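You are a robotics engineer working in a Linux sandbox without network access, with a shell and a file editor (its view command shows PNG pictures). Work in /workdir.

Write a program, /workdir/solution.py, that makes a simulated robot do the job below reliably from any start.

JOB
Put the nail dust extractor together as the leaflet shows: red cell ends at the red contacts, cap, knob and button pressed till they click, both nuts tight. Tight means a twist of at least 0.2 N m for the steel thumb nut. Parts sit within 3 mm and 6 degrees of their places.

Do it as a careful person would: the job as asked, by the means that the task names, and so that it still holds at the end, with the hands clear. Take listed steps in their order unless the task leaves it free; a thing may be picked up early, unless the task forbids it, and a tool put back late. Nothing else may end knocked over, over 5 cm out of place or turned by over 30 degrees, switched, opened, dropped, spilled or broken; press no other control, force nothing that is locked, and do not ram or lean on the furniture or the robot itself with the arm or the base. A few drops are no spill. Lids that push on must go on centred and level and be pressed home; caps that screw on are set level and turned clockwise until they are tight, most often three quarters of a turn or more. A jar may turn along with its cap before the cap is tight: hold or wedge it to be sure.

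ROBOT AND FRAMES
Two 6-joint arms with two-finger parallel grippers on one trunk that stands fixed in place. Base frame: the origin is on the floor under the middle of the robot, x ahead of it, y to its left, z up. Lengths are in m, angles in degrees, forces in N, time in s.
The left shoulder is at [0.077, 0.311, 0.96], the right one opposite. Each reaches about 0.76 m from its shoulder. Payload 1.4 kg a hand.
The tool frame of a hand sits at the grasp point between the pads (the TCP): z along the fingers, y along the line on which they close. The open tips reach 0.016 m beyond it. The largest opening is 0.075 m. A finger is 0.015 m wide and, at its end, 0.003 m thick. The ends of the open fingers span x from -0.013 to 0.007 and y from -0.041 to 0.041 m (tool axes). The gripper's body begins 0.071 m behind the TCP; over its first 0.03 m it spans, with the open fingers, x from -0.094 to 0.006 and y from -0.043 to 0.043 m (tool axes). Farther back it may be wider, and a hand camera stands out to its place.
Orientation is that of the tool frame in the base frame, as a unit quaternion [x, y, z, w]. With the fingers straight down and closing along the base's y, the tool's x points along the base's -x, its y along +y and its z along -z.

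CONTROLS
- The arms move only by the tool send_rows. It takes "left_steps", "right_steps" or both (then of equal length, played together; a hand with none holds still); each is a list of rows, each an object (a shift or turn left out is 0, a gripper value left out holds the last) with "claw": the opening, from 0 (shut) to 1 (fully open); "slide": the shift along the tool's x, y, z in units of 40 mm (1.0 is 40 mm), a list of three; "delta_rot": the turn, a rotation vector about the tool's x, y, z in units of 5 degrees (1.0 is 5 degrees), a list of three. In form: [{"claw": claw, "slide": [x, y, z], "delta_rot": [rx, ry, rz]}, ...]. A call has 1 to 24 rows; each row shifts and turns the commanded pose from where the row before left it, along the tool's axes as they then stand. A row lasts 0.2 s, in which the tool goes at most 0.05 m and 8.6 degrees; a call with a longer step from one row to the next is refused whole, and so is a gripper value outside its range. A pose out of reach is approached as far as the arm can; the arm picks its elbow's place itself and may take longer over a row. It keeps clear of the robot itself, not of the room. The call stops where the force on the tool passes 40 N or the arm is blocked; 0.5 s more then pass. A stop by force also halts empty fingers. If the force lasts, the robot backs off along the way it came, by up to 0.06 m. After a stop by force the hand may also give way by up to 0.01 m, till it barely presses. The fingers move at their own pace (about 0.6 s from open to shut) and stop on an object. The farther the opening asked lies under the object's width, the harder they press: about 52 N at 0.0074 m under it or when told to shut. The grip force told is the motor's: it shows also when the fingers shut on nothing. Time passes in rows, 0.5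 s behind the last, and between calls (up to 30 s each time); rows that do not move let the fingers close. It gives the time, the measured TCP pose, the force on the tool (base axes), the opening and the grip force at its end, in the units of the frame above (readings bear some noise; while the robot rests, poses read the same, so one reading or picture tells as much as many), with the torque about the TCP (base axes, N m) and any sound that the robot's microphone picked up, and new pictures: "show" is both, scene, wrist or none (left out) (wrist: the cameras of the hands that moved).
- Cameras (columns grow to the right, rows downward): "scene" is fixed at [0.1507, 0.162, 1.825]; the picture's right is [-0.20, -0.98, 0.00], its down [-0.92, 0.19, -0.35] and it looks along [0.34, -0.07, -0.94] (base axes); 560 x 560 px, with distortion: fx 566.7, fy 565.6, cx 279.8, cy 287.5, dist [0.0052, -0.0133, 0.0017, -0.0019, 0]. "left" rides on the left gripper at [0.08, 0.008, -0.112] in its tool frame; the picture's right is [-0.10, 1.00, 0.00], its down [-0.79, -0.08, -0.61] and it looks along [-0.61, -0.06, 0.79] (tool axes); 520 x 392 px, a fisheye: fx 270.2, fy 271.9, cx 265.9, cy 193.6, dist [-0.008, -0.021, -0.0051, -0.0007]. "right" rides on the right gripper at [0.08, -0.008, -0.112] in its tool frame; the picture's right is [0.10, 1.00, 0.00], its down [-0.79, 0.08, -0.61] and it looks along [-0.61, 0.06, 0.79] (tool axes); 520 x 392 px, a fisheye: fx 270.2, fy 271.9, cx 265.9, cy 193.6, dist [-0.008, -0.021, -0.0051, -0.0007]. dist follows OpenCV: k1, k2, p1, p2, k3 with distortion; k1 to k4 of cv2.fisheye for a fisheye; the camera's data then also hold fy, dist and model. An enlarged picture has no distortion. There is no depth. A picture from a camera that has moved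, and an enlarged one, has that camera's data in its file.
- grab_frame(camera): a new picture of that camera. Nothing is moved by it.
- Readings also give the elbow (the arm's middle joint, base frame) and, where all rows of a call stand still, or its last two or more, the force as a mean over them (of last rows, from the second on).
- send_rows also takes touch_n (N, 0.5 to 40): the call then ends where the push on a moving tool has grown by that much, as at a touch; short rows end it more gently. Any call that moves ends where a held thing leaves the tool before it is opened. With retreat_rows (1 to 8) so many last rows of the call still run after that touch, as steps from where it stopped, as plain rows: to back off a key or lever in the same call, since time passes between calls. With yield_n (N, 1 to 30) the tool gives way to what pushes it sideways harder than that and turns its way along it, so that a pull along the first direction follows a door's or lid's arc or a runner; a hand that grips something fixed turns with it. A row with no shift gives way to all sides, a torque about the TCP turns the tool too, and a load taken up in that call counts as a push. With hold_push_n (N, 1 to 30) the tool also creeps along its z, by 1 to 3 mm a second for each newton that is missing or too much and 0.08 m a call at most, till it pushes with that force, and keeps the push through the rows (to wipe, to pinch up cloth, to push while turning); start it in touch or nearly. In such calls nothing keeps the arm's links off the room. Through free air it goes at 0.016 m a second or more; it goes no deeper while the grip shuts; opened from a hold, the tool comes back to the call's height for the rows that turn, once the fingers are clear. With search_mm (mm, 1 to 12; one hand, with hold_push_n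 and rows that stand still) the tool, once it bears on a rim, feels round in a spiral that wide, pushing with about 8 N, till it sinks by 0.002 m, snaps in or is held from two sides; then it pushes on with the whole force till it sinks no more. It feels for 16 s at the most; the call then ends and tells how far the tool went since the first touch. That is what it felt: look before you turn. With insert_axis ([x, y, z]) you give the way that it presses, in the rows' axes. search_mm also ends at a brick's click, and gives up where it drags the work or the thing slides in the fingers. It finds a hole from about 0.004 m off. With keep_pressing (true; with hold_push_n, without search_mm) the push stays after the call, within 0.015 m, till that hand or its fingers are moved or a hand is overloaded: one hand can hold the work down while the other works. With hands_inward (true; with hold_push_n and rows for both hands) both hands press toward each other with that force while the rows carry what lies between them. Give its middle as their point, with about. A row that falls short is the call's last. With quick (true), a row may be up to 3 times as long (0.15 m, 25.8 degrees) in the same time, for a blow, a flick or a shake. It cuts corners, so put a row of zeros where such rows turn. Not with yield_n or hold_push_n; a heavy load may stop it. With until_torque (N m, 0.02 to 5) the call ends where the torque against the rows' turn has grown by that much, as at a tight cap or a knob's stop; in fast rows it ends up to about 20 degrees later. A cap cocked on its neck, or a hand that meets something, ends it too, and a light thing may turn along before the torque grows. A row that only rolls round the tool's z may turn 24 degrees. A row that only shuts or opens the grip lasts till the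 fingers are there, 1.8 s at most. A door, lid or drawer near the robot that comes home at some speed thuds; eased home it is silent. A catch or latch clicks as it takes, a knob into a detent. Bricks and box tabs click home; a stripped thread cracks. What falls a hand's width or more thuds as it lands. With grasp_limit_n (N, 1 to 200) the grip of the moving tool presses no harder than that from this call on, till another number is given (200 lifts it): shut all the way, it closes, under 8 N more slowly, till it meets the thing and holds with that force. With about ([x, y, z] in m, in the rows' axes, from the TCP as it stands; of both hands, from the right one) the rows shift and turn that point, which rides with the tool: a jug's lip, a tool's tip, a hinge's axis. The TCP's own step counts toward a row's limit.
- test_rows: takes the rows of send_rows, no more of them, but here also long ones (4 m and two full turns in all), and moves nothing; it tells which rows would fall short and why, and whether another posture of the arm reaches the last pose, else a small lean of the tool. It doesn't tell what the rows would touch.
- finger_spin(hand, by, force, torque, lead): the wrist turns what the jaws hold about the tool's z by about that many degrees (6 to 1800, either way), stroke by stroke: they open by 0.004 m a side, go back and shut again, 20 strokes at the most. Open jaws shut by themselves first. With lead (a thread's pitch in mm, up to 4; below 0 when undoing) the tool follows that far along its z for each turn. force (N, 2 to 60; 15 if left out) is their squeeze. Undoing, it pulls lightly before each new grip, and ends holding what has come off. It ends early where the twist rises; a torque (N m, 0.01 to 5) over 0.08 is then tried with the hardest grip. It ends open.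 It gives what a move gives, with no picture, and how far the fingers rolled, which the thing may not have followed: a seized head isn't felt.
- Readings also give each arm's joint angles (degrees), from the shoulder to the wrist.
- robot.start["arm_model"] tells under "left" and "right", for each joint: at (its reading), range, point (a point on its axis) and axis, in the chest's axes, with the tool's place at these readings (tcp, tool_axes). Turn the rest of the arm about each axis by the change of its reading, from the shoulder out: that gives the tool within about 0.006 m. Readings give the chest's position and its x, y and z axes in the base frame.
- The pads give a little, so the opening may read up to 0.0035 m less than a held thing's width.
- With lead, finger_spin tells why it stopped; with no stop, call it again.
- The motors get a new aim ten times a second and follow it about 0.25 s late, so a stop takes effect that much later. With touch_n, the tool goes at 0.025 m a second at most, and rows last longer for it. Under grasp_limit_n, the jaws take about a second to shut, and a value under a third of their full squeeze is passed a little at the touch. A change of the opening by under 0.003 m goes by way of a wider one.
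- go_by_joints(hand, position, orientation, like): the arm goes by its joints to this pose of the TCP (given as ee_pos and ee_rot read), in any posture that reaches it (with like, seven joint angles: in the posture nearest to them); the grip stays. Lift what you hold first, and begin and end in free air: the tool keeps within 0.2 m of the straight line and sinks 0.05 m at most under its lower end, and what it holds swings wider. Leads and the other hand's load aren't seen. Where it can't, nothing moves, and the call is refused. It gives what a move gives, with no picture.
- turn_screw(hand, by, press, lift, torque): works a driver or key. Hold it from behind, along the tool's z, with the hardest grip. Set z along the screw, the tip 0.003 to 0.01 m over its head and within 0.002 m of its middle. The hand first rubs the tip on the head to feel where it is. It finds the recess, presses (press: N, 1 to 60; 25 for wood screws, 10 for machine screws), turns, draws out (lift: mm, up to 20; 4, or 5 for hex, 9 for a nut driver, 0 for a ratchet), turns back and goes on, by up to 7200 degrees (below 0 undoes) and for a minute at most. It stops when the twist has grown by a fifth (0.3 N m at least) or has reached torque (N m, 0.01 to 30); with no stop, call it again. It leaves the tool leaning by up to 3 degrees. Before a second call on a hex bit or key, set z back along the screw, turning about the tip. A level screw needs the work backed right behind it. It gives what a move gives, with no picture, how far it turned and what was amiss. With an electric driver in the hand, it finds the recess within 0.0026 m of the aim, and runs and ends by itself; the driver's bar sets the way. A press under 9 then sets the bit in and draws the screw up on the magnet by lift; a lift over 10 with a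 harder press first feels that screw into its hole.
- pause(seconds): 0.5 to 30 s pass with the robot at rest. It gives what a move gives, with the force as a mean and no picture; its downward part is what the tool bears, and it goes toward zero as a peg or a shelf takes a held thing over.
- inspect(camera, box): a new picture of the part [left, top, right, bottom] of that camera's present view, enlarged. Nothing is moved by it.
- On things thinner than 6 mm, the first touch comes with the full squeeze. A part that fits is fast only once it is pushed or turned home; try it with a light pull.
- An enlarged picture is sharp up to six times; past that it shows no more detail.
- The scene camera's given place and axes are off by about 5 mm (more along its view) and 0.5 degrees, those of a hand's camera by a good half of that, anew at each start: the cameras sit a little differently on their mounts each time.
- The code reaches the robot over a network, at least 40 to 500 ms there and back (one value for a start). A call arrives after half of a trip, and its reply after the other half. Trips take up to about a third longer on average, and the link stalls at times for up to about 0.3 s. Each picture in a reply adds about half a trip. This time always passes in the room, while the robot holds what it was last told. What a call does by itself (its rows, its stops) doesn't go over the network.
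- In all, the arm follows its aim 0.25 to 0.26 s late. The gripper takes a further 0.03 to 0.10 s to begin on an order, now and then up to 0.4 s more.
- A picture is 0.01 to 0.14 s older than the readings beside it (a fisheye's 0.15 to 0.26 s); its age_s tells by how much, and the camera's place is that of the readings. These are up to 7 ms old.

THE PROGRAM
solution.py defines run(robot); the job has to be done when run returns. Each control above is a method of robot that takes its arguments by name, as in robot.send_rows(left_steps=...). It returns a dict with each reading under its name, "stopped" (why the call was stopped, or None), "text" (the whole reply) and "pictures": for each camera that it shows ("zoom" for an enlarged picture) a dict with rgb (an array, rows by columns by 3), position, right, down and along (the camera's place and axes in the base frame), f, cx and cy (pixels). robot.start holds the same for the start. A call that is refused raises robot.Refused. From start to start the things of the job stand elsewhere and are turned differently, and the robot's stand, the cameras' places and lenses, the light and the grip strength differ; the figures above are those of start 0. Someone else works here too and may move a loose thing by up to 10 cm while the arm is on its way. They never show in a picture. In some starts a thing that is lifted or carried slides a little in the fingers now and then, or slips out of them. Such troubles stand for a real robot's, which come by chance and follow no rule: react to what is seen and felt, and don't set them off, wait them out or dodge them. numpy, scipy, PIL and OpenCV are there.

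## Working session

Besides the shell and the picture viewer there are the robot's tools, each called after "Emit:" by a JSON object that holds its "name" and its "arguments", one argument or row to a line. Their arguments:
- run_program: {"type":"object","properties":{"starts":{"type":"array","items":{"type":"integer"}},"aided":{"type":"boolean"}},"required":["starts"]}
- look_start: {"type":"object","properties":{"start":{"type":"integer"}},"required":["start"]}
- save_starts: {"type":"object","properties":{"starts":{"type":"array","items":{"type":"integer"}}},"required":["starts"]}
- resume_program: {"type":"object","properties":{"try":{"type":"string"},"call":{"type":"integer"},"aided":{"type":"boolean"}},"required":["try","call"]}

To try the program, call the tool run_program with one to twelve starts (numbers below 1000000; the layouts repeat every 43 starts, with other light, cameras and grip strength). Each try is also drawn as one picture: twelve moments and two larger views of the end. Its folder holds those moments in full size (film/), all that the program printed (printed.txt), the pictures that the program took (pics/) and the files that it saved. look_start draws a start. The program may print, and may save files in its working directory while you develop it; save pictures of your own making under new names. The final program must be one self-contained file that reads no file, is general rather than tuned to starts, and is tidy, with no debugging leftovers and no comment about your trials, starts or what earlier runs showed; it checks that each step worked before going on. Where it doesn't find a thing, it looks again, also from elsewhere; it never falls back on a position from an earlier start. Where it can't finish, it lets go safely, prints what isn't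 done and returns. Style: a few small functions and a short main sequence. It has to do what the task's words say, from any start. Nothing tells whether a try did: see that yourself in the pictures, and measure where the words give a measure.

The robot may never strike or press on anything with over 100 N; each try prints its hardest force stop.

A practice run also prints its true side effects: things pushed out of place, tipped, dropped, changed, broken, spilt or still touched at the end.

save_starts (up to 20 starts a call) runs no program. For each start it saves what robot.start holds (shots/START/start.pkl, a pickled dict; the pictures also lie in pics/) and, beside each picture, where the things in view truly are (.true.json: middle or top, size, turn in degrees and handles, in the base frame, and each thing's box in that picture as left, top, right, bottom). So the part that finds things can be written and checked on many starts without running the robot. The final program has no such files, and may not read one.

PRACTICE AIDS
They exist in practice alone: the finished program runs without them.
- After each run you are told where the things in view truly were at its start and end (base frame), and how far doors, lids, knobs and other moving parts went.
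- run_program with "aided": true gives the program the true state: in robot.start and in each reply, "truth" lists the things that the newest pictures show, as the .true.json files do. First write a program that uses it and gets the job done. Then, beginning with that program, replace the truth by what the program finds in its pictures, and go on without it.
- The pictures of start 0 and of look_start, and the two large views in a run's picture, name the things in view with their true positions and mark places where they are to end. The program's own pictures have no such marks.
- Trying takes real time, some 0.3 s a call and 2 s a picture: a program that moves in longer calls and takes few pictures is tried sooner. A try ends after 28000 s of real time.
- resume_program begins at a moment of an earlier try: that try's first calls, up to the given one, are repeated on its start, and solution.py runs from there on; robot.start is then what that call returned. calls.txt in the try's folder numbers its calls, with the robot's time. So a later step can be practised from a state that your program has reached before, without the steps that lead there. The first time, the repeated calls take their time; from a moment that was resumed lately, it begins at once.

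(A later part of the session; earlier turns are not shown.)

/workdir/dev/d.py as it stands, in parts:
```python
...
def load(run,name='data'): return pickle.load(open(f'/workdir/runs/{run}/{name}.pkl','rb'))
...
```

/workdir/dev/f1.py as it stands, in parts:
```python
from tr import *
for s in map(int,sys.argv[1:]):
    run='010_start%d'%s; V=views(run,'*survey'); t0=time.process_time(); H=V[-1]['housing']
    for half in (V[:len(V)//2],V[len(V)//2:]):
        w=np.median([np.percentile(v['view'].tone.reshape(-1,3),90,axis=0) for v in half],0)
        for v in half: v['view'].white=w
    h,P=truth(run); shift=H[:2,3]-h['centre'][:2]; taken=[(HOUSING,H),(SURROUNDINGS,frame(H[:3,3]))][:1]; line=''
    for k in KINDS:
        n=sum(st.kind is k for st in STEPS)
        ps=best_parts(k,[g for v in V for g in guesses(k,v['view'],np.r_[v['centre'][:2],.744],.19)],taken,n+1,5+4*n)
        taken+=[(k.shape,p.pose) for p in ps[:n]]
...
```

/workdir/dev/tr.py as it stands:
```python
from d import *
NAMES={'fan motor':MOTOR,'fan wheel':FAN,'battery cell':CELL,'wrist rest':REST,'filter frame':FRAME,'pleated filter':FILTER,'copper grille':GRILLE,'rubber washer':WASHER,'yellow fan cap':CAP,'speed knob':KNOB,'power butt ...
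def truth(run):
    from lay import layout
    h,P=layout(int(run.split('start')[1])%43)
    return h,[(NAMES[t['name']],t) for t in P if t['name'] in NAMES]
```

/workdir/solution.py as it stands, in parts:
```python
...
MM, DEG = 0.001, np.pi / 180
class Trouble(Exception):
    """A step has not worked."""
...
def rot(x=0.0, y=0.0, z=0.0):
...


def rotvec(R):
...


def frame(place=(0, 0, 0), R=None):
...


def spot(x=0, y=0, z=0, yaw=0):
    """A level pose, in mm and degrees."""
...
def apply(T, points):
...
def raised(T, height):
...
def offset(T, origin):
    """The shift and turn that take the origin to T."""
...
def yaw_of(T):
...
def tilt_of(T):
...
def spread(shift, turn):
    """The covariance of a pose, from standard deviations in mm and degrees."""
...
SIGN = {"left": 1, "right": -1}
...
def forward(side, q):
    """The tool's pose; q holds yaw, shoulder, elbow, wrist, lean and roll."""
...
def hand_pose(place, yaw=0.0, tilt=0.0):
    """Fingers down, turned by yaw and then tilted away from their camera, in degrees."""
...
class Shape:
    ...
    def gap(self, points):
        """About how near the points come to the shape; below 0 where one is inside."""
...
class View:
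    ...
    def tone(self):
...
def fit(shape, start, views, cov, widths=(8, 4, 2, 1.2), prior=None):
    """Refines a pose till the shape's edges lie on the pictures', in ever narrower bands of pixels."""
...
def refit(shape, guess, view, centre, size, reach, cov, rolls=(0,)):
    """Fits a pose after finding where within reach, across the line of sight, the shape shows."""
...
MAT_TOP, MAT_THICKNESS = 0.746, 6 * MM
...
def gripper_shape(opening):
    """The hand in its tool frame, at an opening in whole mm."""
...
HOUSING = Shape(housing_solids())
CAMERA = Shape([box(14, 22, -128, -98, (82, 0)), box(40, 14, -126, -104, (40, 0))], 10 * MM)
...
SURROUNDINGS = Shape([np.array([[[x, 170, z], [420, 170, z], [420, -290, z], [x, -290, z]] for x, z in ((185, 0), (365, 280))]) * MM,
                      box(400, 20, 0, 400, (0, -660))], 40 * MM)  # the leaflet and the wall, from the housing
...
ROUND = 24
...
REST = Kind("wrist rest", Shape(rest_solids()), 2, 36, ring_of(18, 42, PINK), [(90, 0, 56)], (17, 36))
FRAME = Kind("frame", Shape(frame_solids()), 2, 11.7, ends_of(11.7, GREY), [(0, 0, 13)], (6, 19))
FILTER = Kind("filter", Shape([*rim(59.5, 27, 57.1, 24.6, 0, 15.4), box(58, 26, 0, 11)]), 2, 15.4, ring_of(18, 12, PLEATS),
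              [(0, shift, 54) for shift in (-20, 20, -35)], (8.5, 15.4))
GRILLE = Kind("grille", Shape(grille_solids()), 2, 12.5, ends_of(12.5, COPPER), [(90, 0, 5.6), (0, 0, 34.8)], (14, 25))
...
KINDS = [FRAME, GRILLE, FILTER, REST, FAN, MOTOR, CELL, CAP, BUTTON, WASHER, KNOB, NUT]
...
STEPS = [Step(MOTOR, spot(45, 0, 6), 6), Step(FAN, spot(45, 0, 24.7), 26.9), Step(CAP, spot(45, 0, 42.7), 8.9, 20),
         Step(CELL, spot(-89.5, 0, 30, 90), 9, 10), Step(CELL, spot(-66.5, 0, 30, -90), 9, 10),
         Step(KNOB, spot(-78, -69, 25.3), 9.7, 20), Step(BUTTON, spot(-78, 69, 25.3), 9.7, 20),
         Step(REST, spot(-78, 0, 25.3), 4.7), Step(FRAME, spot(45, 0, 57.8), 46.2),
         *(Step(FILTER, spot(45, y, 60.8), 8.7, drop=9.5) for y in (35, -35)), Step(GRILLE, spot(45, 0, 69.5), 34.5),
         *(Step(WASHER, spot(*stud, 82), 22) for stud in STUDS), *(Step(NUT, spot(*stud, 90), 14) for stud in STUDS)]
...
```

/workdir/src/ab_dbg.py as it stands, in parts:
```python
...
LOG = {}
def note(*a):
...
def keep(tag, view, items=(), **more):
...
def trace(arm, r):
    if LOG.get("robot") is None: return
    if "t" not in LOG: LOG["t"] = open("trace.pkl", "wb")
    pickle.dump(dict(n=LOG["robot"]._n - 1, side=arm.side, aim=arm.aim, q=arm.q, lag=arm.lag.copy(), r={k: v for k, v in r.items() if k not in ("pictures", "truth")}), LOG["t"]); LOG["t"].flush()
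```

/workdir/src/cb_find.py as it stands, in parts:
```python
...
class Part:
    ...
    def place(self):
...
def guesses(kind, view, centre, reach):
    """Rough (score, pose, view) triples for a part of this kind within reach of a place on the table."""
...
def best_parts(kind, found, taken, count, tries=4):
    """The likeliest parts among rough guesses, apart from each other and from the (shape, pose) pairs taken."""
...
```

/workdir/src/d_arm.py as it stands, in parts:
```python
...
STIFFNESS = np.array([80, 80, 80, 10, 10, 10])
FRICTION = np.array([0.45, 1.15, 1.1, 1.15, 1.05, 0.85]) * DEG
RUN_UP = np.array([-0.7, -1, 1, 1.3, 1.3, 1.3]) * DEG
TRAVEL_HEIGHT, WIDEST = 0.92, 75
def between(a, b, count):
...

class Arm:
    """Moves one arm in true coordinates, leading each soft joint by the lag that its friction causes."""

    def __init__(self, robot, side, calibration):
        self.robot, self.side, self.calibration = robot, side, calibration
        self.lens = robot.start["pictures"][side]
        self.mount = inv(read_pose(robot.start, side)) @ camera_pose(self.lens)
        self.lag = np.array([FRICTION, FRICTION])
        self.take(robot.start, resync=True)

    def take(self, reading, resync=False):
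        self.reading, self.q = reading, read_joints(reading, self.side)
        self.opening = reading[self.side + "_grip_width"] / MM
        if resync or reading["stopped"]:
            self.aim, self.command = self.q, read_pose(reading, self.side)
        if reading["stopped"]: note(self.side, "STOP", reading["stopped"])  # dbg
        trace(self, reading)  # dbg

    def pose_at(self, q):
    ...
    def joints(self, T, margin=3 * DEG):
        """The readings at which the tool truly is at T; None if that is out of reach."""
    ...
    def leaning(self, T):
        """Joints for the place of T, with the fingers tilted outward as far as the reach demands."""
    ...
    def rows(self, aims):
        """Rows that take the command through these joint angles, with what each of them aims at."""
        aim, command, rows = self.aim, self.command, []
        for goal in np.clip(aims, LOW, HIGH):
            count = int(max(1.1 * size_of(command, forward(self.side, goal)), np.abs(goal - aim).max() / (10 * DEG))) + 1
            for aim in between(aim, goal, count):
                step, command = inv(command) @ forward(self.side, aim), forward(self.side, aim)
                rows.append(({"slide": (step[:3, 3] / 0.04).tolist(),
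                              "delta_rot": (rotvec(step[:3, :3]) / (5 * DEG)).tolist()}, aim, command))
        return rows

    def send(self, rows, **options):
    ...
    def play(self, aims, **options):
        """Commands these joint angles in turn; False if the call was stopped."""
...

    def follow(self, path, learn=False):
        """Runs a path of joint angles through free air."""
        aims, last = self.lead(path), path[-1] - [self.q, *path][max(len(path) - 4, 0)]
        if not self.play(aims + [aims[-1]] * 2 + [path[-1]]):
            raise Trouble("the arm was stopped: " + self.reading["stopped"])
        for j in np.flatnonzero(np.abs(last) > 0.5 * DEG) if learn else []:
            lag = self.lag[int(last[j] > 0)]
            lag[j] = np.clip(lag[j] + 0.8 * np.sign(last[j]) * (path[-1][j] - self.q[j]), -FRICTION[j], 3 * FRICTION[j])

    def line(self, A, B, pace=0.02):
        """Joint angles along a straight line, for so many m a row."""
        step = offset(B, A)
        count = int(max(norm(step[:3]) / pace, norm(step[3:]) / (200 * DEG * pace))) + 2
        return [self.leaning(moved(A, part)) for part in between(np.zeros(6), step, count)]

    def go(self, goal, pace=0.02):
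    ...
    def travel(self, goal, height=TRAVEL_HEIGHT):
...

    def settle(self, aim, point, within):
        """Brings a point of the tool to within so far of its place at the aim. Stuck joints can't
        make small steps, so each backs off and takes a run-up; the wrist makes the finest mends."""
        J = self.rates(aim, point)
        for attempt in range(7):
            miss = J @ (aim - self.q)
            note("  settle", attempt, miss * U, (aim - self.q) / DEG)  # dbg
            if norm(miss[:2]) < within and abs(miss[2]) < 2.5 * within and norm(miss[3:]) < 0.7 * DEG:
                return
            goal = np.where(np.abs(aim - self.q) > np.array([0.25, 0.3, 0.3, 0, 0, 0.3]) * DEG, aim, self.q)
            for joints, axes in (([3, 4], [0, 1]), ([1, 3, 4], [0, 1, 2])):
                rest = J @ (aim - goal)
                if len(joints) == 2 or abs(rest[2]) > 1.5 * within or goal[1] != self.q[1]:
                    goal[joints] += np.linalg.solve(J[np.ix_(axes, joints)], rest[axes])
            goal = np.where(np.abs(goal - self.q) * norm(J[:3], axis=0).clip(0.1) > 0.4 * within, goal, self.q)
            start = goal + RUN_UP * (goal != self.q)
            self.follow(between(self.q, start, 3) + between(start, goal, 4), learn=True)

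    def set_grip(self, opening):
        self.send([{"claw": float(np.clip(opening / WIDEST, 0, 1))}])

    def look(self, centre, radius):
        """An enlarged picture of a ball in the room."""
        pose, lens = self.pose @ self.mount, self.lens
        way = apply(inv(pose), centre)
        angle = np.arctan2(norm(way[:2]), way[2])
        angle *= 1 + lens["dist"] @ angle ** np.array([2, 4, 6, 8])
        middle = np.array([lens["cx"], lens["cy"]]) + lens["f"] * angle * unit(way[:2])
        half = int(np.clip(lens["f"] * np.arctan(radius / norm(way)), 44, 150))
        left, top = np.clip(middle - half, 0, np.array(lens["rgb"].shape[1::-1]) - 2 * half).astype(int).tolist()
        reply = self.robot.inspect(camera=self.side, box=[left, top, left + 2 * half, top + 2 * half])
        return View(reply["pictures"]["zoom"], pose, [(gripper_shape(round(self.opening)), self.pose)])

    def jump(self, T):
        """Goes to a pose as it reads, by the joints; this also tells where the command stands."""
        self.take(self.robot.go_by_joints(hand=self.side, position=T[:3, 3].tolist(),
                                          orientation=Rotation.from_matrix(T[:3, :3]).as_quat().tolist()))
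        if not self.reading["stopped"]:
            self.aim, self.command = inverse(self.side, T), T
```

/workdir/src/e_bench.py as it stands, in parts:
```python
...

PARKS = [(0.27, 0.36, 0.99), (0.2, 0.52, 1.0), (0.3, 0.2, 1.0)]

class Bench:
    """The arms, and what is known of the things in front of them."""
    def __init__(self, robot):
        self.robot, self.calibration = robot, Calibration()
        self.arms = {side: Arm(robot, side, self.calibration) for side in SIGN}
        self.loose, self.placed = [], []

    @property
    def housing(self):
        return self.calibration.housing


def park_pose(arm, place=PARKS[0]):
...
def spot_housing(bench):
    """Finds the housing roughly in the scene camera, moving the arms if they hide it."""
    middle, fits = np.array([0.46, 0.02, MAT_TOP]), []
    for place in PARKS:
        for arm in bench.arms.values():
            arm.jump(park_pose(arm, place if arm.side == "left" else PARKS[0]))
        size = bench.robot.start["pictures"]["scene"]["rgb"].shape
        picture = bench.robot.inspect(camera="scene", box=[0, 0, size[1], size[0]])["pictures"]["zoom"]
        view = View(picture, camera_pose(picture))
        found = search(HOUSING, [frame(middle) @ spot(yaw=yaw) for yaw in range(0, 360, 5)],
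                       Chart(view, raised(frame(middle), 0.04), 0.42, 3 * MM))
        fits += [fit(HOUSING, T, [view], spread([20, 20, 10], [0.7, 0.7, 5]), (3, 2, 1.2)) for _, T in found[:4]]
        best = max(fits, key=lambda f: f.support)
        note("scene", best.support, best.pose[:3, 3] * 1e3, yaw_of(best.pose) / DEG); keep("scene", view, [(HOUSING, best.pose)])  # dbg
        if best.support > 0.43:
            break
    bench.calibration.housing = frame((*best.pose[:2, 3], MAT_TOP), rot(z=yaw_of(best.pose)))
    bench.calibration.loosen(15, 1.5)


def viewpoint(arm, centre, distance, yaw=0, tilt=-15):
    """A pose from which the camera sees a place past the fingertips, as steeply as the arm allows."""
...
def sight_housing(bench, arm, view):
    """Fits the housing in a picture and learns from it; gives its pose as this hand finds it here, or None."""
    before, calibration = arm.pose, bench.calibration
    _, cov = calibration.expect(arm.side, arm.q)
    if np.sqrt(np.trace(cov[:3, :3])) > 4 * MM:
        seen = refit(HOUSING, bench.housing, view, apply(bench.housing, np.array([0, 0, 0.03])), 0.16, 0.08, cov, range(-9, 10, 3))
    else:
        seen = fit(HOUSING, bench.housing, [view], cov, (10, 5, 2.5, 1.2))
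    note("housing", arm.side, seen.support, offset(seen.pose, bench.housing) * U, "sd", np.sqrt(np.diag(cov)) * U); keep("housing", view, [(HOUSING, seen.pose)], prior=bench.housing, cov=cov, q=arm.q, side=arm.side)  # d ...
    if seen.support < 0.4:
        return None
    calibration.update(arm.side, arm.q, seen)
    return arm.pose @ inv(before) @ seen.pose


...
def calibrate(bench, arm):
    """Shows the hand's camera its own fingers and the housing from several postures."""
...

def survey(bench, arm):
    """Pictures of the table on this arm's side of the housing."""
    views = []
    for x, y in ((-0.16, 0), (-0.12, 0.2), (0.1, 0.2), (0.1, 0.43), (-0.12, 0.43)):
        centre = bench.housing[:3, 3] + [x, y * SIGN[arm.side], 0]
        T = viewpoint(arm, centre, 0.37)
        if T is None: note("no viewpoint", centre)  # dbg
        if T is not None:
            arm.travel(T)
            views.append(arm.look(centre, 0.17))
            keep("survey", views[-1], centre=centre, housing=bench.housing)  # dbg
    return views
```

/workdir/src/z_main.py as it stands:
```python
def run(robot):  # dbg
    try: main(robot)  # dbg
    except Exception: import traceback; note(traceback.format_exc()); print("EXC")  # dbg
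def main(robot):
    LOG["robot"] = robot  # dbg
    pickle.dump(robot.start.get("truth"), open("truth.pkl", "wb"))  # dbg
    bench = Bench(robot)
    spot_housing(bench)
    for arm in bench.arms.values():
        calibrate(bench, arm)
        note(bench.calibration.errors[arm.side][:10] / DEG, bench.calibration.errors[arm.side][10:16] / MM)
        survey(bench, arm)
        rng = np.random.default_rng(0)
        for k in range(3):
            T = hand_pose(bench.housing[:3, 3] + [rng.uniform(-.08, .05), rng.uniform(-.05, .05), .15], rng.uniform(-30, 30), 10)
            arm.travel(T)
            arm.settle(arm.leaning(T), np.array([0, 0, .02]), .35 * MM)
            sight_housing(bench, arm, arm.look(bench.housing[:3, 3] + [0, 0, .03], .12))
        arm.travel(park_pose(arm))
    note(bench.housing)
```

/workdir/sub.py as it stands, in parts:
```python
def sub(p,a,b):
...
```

```bash
cd /workdir
python - <<'E'
from sub import sub
s=open('src/d_arm.py').read()
a=s.index('    def follow(self'); b=s.index('    def line(self')
s=s[:a]+'''    def follow(self, path):
        """Runs a path of joint angles through free air, and learns from where it ends."""
        aims, last = self.lead(path), path[-1] - [self.q, *path][max(len(path) - 4, 0)]
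        if not self.play(aims + [aims[-1]] * 2 + [path[-1]]):
            raise Trouble("the arm was stopped: " + self.reading["stopped"])
        note("    follow", (path[-1] - self.q) / DEG, last / DEG, self.lag[(last > 0) * 1, range(6)] / DEG, self.q[2] / DEG)  # dbg
        for j in np.flatnonzero(np.abs(last) > 0.6 * DEG):
            lag = self.lag[int(last[j] > 0)]
            lag[j] = np.clip(lag[j] + 0.6 * np.sign(last[j]) * (path[-1][j] - self.q[j]), 0.2 * FRICTION[j], 2.2 * FRICTION[j])

'''+s[b:]
a=s.index('    def settle(self'); b=s.index('    def set_grip')
s=s[:a]+'''    def mend(self, goal, point, within):
        """Turns the wrist till the shoulder alone can bring a point of the tool to its place at the goal.
        A stuck joint can't make a small step, so it backs off and takes a run-up."""
        for attempt in range(9):
            rates = self.rates(self.q, point)
            miss = offset(goal @ frame(point), self.pose @ frame(point))
            step = np.linalg.solve(rates[np.ix_([0, 1, 2, 5], [1, 3, 4, 5])], miss[[0, 1, 2, 5]])
            step = np.r_[0, step[0], 0, step[1:]]
            wrong = np.abs(step) * [0, 0, 0, 0.25, 0.18, 0.06] > within
            note("  mend", attempt, step / DEG, "tilt", (miss - rates @ step)[3:5] / DEG, "dz", miss[2] / MM, self.slack[3:] / DEG)  # dbg
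            if not wrong.any() or attempt == 8:
                return step[1]
            start, end = self.q + (step + RUN_UP) * wrong, self.q + step * wrong
            lead = np.sign(RUN_UP) * wrong
            if not self.play(between(self.q, start + lead * FRICTION, 2) + [start + lead * FRICTION]
                             + between(start - lead * self.slack, end - lead * self.slack, 5) + [end - lead * self.slack] * 2 + [end]):
                raise Trouble("the arm was stopped: " + self.reading["stopped"])
            self.slack = np.clip(self.slack + 0.7 * lead * (self.q - end), 0.3 * FRICTION, 2 * FRICTION)

    def sink(self, angle, extra=0.0):
        """Lowers the hand by the shoulder alone."""
        shoulder, start = np.eye(6)[1], self.q
        path = between(start + shoulder * 0.7 * self.lag[1, 1], start + shoulder * (angle + self.lag[1, 1] + extra),
                       int((angle + extra) / (0.25 * DEG)) + 2)
        self.play(path + [path[-1]] * 2)
        note("  sink", angle / DEG, (self.q - start) / DEG)  # dbg
        self.rest()

    def rest(self):
        """Lets the command go to where the arm stands."""
        self.play([self.q])

    def push(self, point, force):
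        """Presses a point of the tool straight down."""
        twist = self.rates(self.q, point)[2] * -force / STIFFNESS
        twist += FRICTION * np.clip(twist / FRICTION, -1, 1) * 0.7
        start = self.q
        self.play(between(start, start + twist, int(force / 3) + 3) + [start + twist] * 2)
        note("  push", force, offset(self.pose @ frame(point), self.pose_at(start) @ frame(point)) * U, self.reading[self.side + "_contact_force"])  # dbg
        self.play(between(self.aim, self.q, 3))

'''+s[b:]
s=s.replace('RUN_UP = np.array([-0.7, -1, 1, 1.3, 1.3, 1.3]) * DEG','RUN_UP = np.array([0, 0, 0, -1.4, 1.5, 1.5]) * DEG')
s=s.replace('''        self.lag = np.array([FRICTION, FRICTION])
''','''        self.lag, self.slack, self.white = np.array([FRICTION, FRICTION]), FRICTION, 5.25
        self.sounds = []
''')
s=s.replace('[(gripper_shape(round(self.opening)), self.pose)])','[(gripper_shape(round(self.opening)), self.pose)], self.white)')
s=s.replace('''        trace(self, reading)  # dbg
''','''        trace(self, reading)  # dbg
''')
s=s.replace('''    def jump(self, T):''','''    def meets_body(self, T):
        step = inv(self.command) @ forward(self.side, self.leaning(T))
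        text = self.robot.test_rows(**{self.side + "_steps": [row_of(step)]})["text"]
        if "fall short" in text: note("test_rows", T[:3, 3], text[:300])  # dbg
        return "fall short" in text and "body" in text

    def jump(self, T):''')
s=s.replace('''                rows.append(({"slide": (step[:3, 3] / 0.04).tolist(),
                              "delta_rot": (rotvec(step[:3, :3]) / (5 * DEG)).tolist()}, aim, command))''','''                rows.append((row_of(step), aim, command))''')
s=s.replace('''class Arm:''','''def row_of(step):
    return {"slide": (step[:3, 3] / 0.04).tolist(), "delta_rot": (rotvec(step[:3, :3]) / (5 * DEG)).tolist()}


class Arm:''')
open('src/d_arm.py','w').write(s)

s=open('src/e_bench.py').read()
s=s.replace('''        self.loose, self.placed = [], []

    @property
    def housing(self):
        return self.calibration.housing
''','''        self.loose, self.placed = [], {}

    @property
    def housing(self):
        return self.calibration.housing

    def assembly(self, housing):
        return [(HOUSING, housing)] + [(step.kind.shape, housing @ T) for step, T in self.placed.items()]

    def obstacles(self, but=None):
        return (self.assembly(self.housing) + [(SURROUNDINGS, frame(self.housing[:3, 3]))]
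                + [(part.kind.shape, part.pose) for part in self.loose if part is not but])
''')
s=s.replace('''        best = max(fits, key=lambda f: f.support)
''','''        best = max(fits, key=lambda f: f.support)
        fits.append(fit(HOUSING, best.pose @ FLIP, [view], spread([20, 20, 10], [0.7, 0.7, 5]), (3, 2, 1.2)))
        best = max(fits, key=lambda f: f.support)
''')
s=s.replace('''PARKS = [''','''FLIP = spot(90, yaw=180)  # the fan box looks the same when the housing is turned about it
PARKS = [''')
s=s.replace('''        seen = refit(HOUSING, bench.housing, view, apply(bench.housing, np.array([0, 0, 0.03])), 0.16, 0.08, cov, range(-9, 10, 3))
''','''        seen, flipped = (refit(HOUSING, T, view, apply(T, np.array([0, 0, 0.03])), 0.16, 0.08, cov, range(-9, 10, 3))
                         for T in (bench.housing, bench.housing @ FLIP))
        if flipped.support > max(seen.support, 0.4):
            calibration.housing, seen = bench.housing @ FLIP, flipped
''')
s=s.replace('''    before, calibration = arm.pose, bench.calibration
''','''    before, calibration = arm.pose, bench.calibration
    view.blockers += bench.assembly(bench.housing)[1:]
''')
s=s[:s.index('def survey')]+'''def survey(bench, arm):
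    """Pictures of the table on this arm's side of the housing, each with the place that it shows."""
    views = []
    for x, y in ((-0.16, 0), (-0.12, 0.2), (0.1, 0.2), (0.1, 0.43), (-0.12, 0.43)):
        centre = bench.housing[:3, 3] + [x, y * SIGN[arm.side], -2 * MM]
        T = viewpoint(arm, centre, 0.37)
        if T is None: note("no viewpoint", centre)  # dbg
        if T is not None:
            arm.travel(T)
            views.append((arm.look(centre, 0.17), centre))
            keep("survey", views[-1][0], centre=centre, housing=bench.housing)  # dbg
    arm.white = np.median([np.percentile(view.tone.reshape(-1, 3), 90, axis=0) for view, _ in views], axis=0)
    for view, _ in views:
        view.white = arm.white
    return views


def take_stock(bench, views):
    bench.loose = []
    for kind in KINDS:
        count = sum(step.kind is kind and step not in bench.placed for step in STEPS)
        found = [guess for view, centre in views for guess in guesses(kind, view, centre, 0.19)] if count else []
        bench.loose += best_parts(kind, found, bench.obstacles(), count, 4 + 4 * count)
    note("stock", [(p.kind.name, (p.place * 1e3).round().tolist(), round(p.score, 2)) for p in bench.loose])  # dbg
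'''
open('src/e_bench.py','w').write(s)

open('src/f_plan.py','w').write('''# ---------------------------------------------------------------- planning a grasp

PAD = np.array([[x, 0, z] for z in range(17) for x in range(-7 - (16 - z) // 2, 7)]) * MM


@dataclass
class Plan:
    arm: Arm
    hold: np.ndarray  # the tool's pose on the part
    width: float
    opening: float
    pick: np.ndarray  # the tool's poses in the room
    put: np.ndarray


def hold_pose(kind, yaw, shift, tilt):
    """The tool's pose in the part's frame, with the pads' share that bears on the part centred on it."""
    T, (low, high) = hand_pose((0, 0, 0), 0, tilt), np.array(kind.band) * MM
    pad = apply(T, PAD)
    bearing = pad[pad[:, 2] < pad[:, 2].min() + high - low]
    return spot(yaw=yaw) @ frame((shift * MM - bearing[:, 0].mean(), 0, low - pad[:, 2].min())) @ T


def strain(arm, T):
    """How awkward a pose and the way down to it are for the arm; infinite if out of reach."""
    total = 0
    for q in arm.joints(T, 5 * DEG), arm.joints(raised(T, 0.02), 2 * DEG):
        if q is None:
            return np.inf
        elbow, wrist, lean, roll = np.abs(q[2:]) / DEG
        total += (max(55 - elbow, 0) / 12) ** 2 + (max(wrist - 72, 0) / 12) ** 2 + (lean / 45) ** 2 + (roll / 110) ** 2
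    return total / 2


def clearance(T, opening, obstacles):
    """How near the hand at T comes to the table or anything on it, in mm."""
    hand, gaps = gripper_shape(round(opening)), []
    gaps += [apply(T, CAMERA.points)[:, 2].min() - MAT_TOP - 5 * MM]
    for shape, pose in obstacles:
        if norm(pose[:2, 3] - T[:2, 3]) < shape.radius + 0.2:
            gaps += [shape.gap(apply(inv(pose) @ T, hand.points)), hand.gap(apply(inv(T) @ pose, shape.points)),
                     shape.gap(apply(inv(pose) @ T, CAMERA.points)) - 5 * MM]
    return min(gaps) / MM


def roomiest(T, width, obstacles):
    """The widest opening at which the hand fits round a part; None if it doesn't fit."""
    for extra in (24, 16, 10):
        opening = min(width + extra, WIDEST)
        if clearance(T, opening, obstacles) > extra / 8 + 2:
            return opening
    return None


def plan_move(bench, part, goal, arms):
    """The handiest way to take a part to a pose, or None."""
    kind, options, obstacles = part.kind, [], bench.obstacles(part)
    for arm, (yaw, shift, width), tilt in product(arms, kind.grips, range(-15, 50, 5)):
        hold = hold_pose(kind, yaw, shift, tilt)
        picks, puts = (sorted([(strain(arm, T @ turn @ hold), T @ turn @ hold) for turn in kind.turns], key=lambda o: o[0])[:6]
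                       for T in (part.pose, goal))
        options += [(a + b + ((tilt - 5) / 22) ** 2 + 0.3 * kind.grips.index((yaw, shift, width)), Plan(arm, hold, width, 0, pick, put))
                    for (a, pick), (b, put) in product(picks, puts) if a + b < np.inf]
    known = {}
    for cost, plan in sorted(options, key=lambda o: o[0]):
        pick, put = (plan.arm.side, plan.pick.tobytes()), (plan.arm.side, plan.put.tobytes())
        if put not in known:
            known[put] = clearance(plan.put, plan.width + 5, obstacles) > 0.5
        if known[put] and pick not in known:
            known[pick] = roomiest(plan.pick, plan.width, obstacles)
            if known[pick] and plan.pick[0, 3] < 0.3 and plan.arm.meets_body(plan.pick):
                known[pick] = None
        if known[put] and known[pick]:
            plan.opening = known[pick]
            note("plan", kind.name, plan.arm.side, "cost", cost, "tilt", 180 - tilt_of(plan.hold) / DEG, plan.opening, plan.arm.joints(plan.pick) / DEG, plan.arm.joints(plan.put) / DEG, len(known))  # dbg
            return plan
    return None
''')

open('src/g_move.py','w').write('''# ---------------------------------------------------------------- taking and fitting parts

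def rest_on_table(T):
    """A part that lies about level is level, and on the mat or beside it."""
    if tilt_of(T) > 5 * DEG:
        return T
    return frame(T[:3, 3], rot(z=yaw_of(T)))


def relocate(bench, arm, part, reach):
    """Looks for a part within reach of where it was; False if it isn't there."""
    kind, centre = part.kind, np.r_[part.place[:2], MAT_TOP - 2 * MM]
    view = arm.look(centre + [0, 0, kind.shape.height / 2], kind.shape.radius + reach)
    taken = [(HOUSING, bench.housing)] + [(p.kind.shape, p.pose) for p in bench.loose if p is not part]
    found = best_parts(kind, guesses(kind, view, centre, reach + 0.01), taken, 1, 2)
    keep("relocate " + kind.name, view, [(kind.shape, p.pose) for p in found])  # dbg
    if found:
        note("relocated", kind.name, found[0].score, offset(found[0].pose, part.pose) * U, "z", found[0].place[2] * 1e3, "tilt", tilt_of(found[0].pose) / DEG)  # dbg
        part.pose = rest_on_table(found[0].pose)
    return bool(found)


def nearest_turn(kind, T, like):
    """Of the poses in which a part looks the same as at T, the one most like another."""
    if kind.symmetry == ROUND:
        return T @ frame(R=rot(z=yaw_of(inv(T) @ like)))
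    return min((T @ turn for turn in kind.turns), key=lambda P: norm(offset(P, like)[3:]))


def refine(arm, kind, T, cov, tag):
    """Fits a part near a pose in a close picture."""
    view = arm.look(apply(T, np.array([0, 0, kind.shape.height / 2])), kind.shape.radius + 0.012)
    pixels = view.f / norm(T[:3, 3] - view.eye) * MM
    seen = fit(kind.shape, T, [view], cov, (2.5 * pixels, 1.2 * pixels, max(0.5 * pixels, 1.6), 1.5))
    note(tag, kind.name, seen.support, offset(seen.pose, T) * U, "sd", np.sqrt(np.diag(seen.cov)) * U); keep(tag + " " + kind.name, view, [(kind.shape, seen.pose)], prior=T, cov=cov, tool=arm.pose)  # dbg
    return seen


def hover(arm, goal, gap):
    """The pose from which the shoulder alone lowers the tool by about that gap to the goal."""
    q = arm.leaning(goal)
    return arm.pose_at(q + np.eye(6)[1] * gap / arm.rates(q, np.zeros(3))[2, 1])


def grasp(bench, plan, part):
    """Takes a part; gives its pose in the tool's frame, or None."""
    arm, kind = plan.arm, part.kind
    grip_point = apply(inv(plan.hold), np.array([0, 0, np.mean(kind.band) * MM]))
    arm.set_grip(plan.opening)
    T = plan.pick @ inv(plan.hold)
    arm.travel(raised(plan.pick, max(kind.shape.height, 0.02) + 0.012))
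    seen = refine(arm, kind, T, spread([4, 4, 2], [2, 2, 4]), "above")
    if seen.support < 0.4:
        return None
    T = nearest_turn(kind, rest_on_table(seen.pose), T)
    arm.go(hover(arm, T @ plan.hold, 5 * MM), 0.008)
    T = nearest_turn(kind, rest_on_table(refine(arm, kind, T, spread([2, 2, 1], [1, 1, 2]), "between").pose), T)
    for _ in range(3):
        angle = arm.mend(T @ plan.hold, grip_point, 1.2 * MM)
        if angle < 0.1 * DEG:
            break
        arm.sink(angle)
    note("closing at", offset(arm.pose, T @ plan.hold) * U)  # dbg
    held = inv(arm.pose) @ T
    arm.set_grip(0)
    note("closed", arm.opening, plan.width)  # dbg
    if abs(arm.opening + 1.5 - plan.width) > 3.5:
        return None
    held[:3, 3] -= [0, apply(held, np.array([0, 0, np.mean(kind.band) * MM]))[1], 0]
    bench.loose.remove(part)
    return held


def study_hold(arm, kind, held):
    seen = refine(arm, kind, arm.pose @ held, spread([1.2, 1.2, 0.7], [2, 2, 3]), "held")
    return inv(arm.pose) @ nearest_turn(kind, seen.pose, arm.pose @ held)


def study_housing(bench, arm, kind, held):
    view = arm.look(apply(bench.housing, np.array([0, 0, 0.04])), 0.13)
    view.blockers.append((kind.shape, arm.pose @ held))
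    return sight_housing(bench, arm, view)


def insert(bench, plan, step, held):
    arm, kind = plan.arm, step.kind
    seat, point = plan.put @ inv(plan.hold), held[:3, 3]
    arm.travel(raised(seat, (step.entry + 25) * MM) @ inv(held))
    held = study_hold(arm, kind, held)
    point = held[:3, 3]
    arm.go(hover(arm, raised(seat, step.entry * MM) @ inv(held), 7 * MM), 0.008)
    housing = study_housing(bench, arm, kind, held)
    seat = nearest_turn(kind, housing @ step.seat, arm.pose @ held)
    checkpoint(bench, plan=plan, step=step, held=held, seat=seat)  # dbg
    angle = arm.mend(raised(seat, step.entry * MM) @ inv(held), point, 0.4 * MM)
    arm.sink(angle + 0.5 * DEG)
    miss = offset(arm.pose @ held, seat)
    note("after sink", miss * U, "entry", step.entry)  # dbg
    if miss[2] > (step.entry - 2.5) * MM:
        arm.sink(0.3 * DEG)
        miss = offset(arm.pose @ held, seat)
        note("after sink", miss * U)  # dbg
    if miss[2] > (step.entry - 2.5) * MM and not step.drop:
        keep("missed", arm.look(apply(arm.pose, point), kind.shape.radius + 0.02), [(kind.shape, arm.pose @ held), (HOUSING, housing)])  # dbg
        arm.send([{}] * 3, hold_push_n=8, search_mm=4, insert_axis=(arm.pose[:3, :3].T @ [0, 0, -1]).tolist())
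        arm.take(arm.reading, resync=True)
        note("after search", offset(arm.pose @ held, seat) * U, arm.reading["text"][:300])  # dbg
    if not step.drop:
        arm.play(arm.lead(arm.line(arm.pose, seat @ inv(held), 0.004)))
        arm.rest()
        note("after descent", offset(arm.pose @ held, seat) * U)  # dbg
        arm.push(point, step.push)
        note("after push", offset(arm.pose @ held, seat) * U)  # dbg
    arm.set_grip(plan.width + 5)
    arm.go(raised(arm.pose, 0.05), 0.008)
    arm.jump(forward(arm.side, arm.q))
    arm.set_grip(WIDEST)
    housing = sight_housing(bench, arm, arm.look(apply(bench.housing, np.array([0, 0, 0.04])), 0.13))
    seen = refine(arm, kind, nearest_turn(kind, housing @ step.seat, seat), spread([0.7, 0.7, 4], [2, 2, 2]), "placed")
    bench.placed[step] = step.seat
''')
open('src/ab_dbg.py','a').write('''def checkpoint(bench, **more): pass
def truths(robot, names=None):
    r = robot.grab_frame(camera="scene")
    for t in r.get("truth") or []:
        if names is None or any(n in t["name"] for n in names): note("TRUTH", t["name"], t.get("centre"), t.get("yaw"), t.get("tilt"), t.get("foot_top_z"))
''')
sub('ab_dbg.py','''    if "t" not in LOG:''','''    for line in r["text"].split("\\n"):
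        if not line.startswith(("time_s", "left_", "right_", "chest", "left joints", "right joints", "truth")) and line.strip(): note("TEXT", line[:300])
    if "t" not in LOG:''')
open('src/z_main.py','w').write('''def run(robot):  # dbg
    try: main(robot)  # dbg
    except Exception: import traceback; note(traceback.format_exc()[-900:]); print("EXC")  # dbg
def main(robot):
    LOG["robot"] = robot  # dbg
    bench = Bench(robot)
    spot_housing(bench)
    views = []
    for arm in bench.arms.values():
        calibrate(bench, arm)
        views += survey(bench, arm)
        arm.travel(park_pose(arm))
    take_stock(bench, views)
    for step in STEPS[:-2]:
        note("=====", step.kind.name)
        part = next((p for p in bench.loose if p.kind is step.kind), None)
        if part is None: continue
        goal = raised(bench.housing @ step.seat, step.drop * MM)
        plan = plan_move(bench, part, goal, bench.arms.values())
        if plan is None: note("no plan"); continue
        arm = plan.arm
        arm.set_grip(WIDEST)
        arm.travel(raised(plan.pick, 0.13))
        if not relocate(bench, arm, part, 0.02) and not relocate(bench, arm, part, 0.12): note("not found"); continue
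        plan = plan_move(bench, part, goal, [arm])
        if plan is None: note("no plan"); continue
        held = grasp(bench, plan, part)
        if held is not None:
            insert(bench, plan, step, held)
        else:
            arm.set_grip(plan.opening)
        arm.travel(park_pose(arm))
''')
E
python build.py; cd dev; python - <<'E'
from tr import *
# offline planner test
import solution as S
class R: 
    start=pickle.load(open('../shots/0/start.pkl','rb'))
    def test_rows(self,**k): return dict(text='')
R.start['stopped']=None
for s in (0,10,12,16,17,3,4):
    b=Bench(R()); h,P=truth('start%d'%s); b.calibration.housing=frame((*h['centre'][:2],MAT_TOP),rot(z=(h['yaw']+90)*DEG))
    b.loose=[Part(k,frame((*t['centre'][:2],t['foot_top_z'][0]),rot(z=(t['yaw']+(90 if k in(FRAME,GRILLE,REST,FILTER) else 0))*DEG))) for k,t in P]
    t0=time.time(); line=''
    for st in STEPS:
        p=next((p for p in b.loose if p.kind is st.kind),None)
        if p is None: continue
        pl=plan_move(b,p,raised(b.housing@st.seat,st.drop*MM),b.arms.values())
        line+=st.kind.name[:4]+(' -- ' if pl is None else ' %s%d/%d,%d '%(pl.arm.side[0],round(180-tilt_of(pl.hold)/DEG),pl.arm.joints(pl.pick)[2]/DEG,pl.arm.joints(pl.put)[2]/DEG))
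        b.loose.remove(p); b.placed[st]=st.seat
    print(s,'%.0fs'%(time.time()-t0),line)
E
```

```text
1241 lines
0 3s moto l35/108,41 fan l35/122,48 cap l35/110,48 cell r20/73,55 cell l20/49,56 knob l20/109,50 butt l5/109,56 wris r20/120,48 fram l40/83,50 filt -- filt r35/64,53 gril r45/36,44 wash l30/147,48 wash r35/119,53 nut l35/56,61 
10 3s moto l5/120,73 fan l5/159,70 cap l5/127,69 cell r10/150,75 cell r5/143,91 knob l5/128,84 butt r5/77,69 wris r5/155,93 fram l5/100,69 filt l10/91,89 filt r10/128,79 gril r10/103,62 wash l5/128,82 wash l15/119,61 nut l15/58,96 
12 2s moto l30/61,59 fan l30/119,57 cap l30/107,59 cell -- cell l35/50,83 knob l10/84,58 butt l5/94,74 wris r40/126,47 fram l30/67,54 filt -- filt -- gril -- wash l25/137,52 wash l35/134,51 nut l25/70,50 
16 7s moto l15/121,55 fan l15/152,56 cap l35/111,93 cell r0/129,93 cell l40/48,114 knob l10/120,63 butt l5/141,96 wris r5/132,95 fram l20/101,59 filt l10/87,59 filt r10/100,75 gril r10/95,58 wash l10/111,62 wash r10/59,75 nut r20/133,56 
17 3s moto l10/109,55 fan l10/106,53 cap l10/93,52 cell -- cell -- knob l30/129,52 butt r30/98,51 wris -- fram l15/56,61 filt l15/72,58 filt -- gril r25/74,55 wash l20/148,50 wash l10/127,64 nut r10/87,53 
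3 3s moto -- fan l40/156,55 cap r30/49,63 cell -- cell r0/143,57 knob r25/60,108 butt l10/126,61 wris r5/92,67 fram l45/94,47 filt l35/95,48 filt -- gril r30/81,54 wash l35/67,61 wash r25/124,61 nut r35/124,50 
4 3s moto r5/99,69 fan l25/159,62 cap r10/58,75 cell -- cell r0/155,100 knob r10/58,122 butt l5/135,84 wris r0/126,102 fram l30/108,57 filt l20/111,59 filt r10/100,85 gril r5/84,62 wash r15/75,62 wash r20/59,98 nut r15/126,61 
```

Emit:
{"name": "run_program", "arguments": {
  "starts": [10,16],
  "aided": false
}}

```text
start 10: the program ran to its end; ended at 518 s after 420 calls; force stops 1, the hardest at 40 N; side effects: none; picture: runs/012_start10/film.png
truly, at the start (base frame, m): extractor housing middle [0.363, 0.02, 0.798], turned -90.0 degrees; fan motor middle [0.357, 0.362, 0.769], turned 24.0 degrees; fan wheel middle [0.202, 0.306, 0.754], turned 100.0 degrees; battery cell middle [0.306, -0.264, 0.753], turned -118.0 degrees; battery cell middle [0.264, -0.2, 0.753], turned -86.0 degrees; wrist rest middle [0.218, -0.35, 0.765], turned -57.0 degrees; filter frame middle [0.426, 0.233, 0.756], turned -90.0 degrees; pleated filter middle [0.457, 0.451, 0.752], turned 35.0 degrees; pleated filter middle [0.372, -0.33, 0.754], turned -91.0 degrees; copper grille middle [0.426, -0.193, 0.758], turned -90.0 degrees; rubber washer middle [0.25, 0.496, 0.744], turned -75.0 degrees; rubber washer middle [0.352, 0.496, 0.744], turned -109.0 degrees; yellow fan cap middle [0.329, 0.227, 0.752], turned 11.0 degrees; speed knob middle [0.282, 0.142, 0.754], turned -14.0 degrees; power button middle [0.184, 0.118, 0.747], turned 177.0 degrees; steel thumb nut middle [0.321, -0.148, 0.752], turned 152.0 degrees
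truly, at the end (base frame, m): extractor housing middle [0.363, 0.02, 0.798], turned -90.0 degrees; fan motor middle [0.408, 0.02, 0.775], turned 0.0 degrees; fan wheel middle [0.202, 0.306, 0.754], turned 100.0 degrees; battery cell middle [0.306, -0.264, 0.753], turned -118.0 degrees; battery cell middle [0.274, 0.019, 0.784], turned 90.0 degrees; wrist rest middle [0.218, -0.35, 0.765], turned -57.0 degrees; filter frame middle [0.408, 0.019, 0.814], turned -90.0 degrees; pleated filter middle [0.457, 0.452, 0.752], turned 35.0 degrees; pleated filter middle [0.372, -0.33, 0.754], turned -91.0 degrees; copper grille middle [0.426, -0.193, 0.758], turned -90.0 degrees; rubber washer middle [0.25, 0.496, 0.744], turned -75.0 degrees; rubber washer middle [0.352, 0.496, 0.744], turned -109.0 degrees; yellow fan cap middle [0.408, 0.02, 0.796], turned -3.0 degrees; speed knob middle [0.303, -0.098, 0.758], turned 137.0 degrees; power button middle [0.184, 0.118, 0.747], turned 177.0 degrees; steel thumb nut middle [0.321, -0.148, 0.752], turned 152.0 degrees
EXC

start 16: the program ran to its end; ended at 536 s after 259 calls; force stops 0; side effects: none; picture: runs/012_start16/film.png
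truly, at the start (base frame, m): extractor housing middle [0.413, -0.03, 0.798], turned -90.0 degrees; fan motor middle [0.386, 0.406, 0.763], turned -175.0 degrees; fan wheel middle [0.274, 0.326, 0.755], turned 58.0 degrees; battery cell middle [0.35, -0.245, 0.753], turned -90.0 degrees; battery cell middle [0.239, -0.275, 0.75], turned -29.0 degrees; wrist rest middle [0.289, -0.414, 0.765], turned 165.0 degrees; filter frame middle [0.476, 0.183, 0.756], turned -90.0 degrees; pleated filter middle [0.478, 0.418, 0.751], turned -152.0 degrees; pleated filter middle [0.456, -0.406, 0.754], turned -87.0 degrees; copper grille middle [0.458, -0.218, 0.758], turned -84.0 degrees; rubber washer middle [0.248, -0.003, 0.747], turned -137.0 degrees; rubber washer middle [0.282, 0.142, 0.75], turned 173.0 degrees; yellow fan cap middle [0.43, 0.077, 0.752], turned 90.0 degrees; speed knob middle [0.366, 0.192, 0.754], turned -32.0 degrees; power button middle [0.25, 0.185, 0.75], turned 105.0 degrees; steel thumb nut middle [0.35, -0.165, 0.752], turned 90.0 degrees
truly, at the end (base frame, m): extractor housing middle [0.414, -0.03, 0.798], turned -90.0 degrees; fan motor middle [0.459, -0.031, 0.775], turned 180.0 degrees; fan wheel middle [0.458, -0.031, 0.781], turned -36.0 degrees; battery cell middle [0.35, -0.245, 0.753], turned -90.0 degrees; battery cell middle [0.243, -0.268, 0.751], turned -30.0 degrees; wrist rest middle [0.289, -0.414, 0.765], turned 165.0 degrees; filter frame middle [0.476, 0.183, 0.756], turned -90.0 degrees; pleated filter middle [0.478, 0.418, 0.751], turned -152.0 degrees; pleated filter middle [0.456, -0.406, 0.754], turned -87.0 degrees; copper grille middle [0.458, -0.218, 0.758], turned -84.0 degrees; rubber washer middle [0.248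, -0.003, 0.747], turned -137.0 degrees; rubber washer middle [0.282, 0.142, 0.75], turned 173.0 degrees; yellow fan cap middle [0.43, 0.077, 0.752], turned 90.0 degrees; speed knob middle [0.336, -0.099, 0.781], turned -76.0 degrees; power button middle [0.242, 0.174, 0.747], turned 120.0 degrees; steel thumb nut middle [0.35, -0.165, 0.752], turned 90.0 degrees
EXC
```

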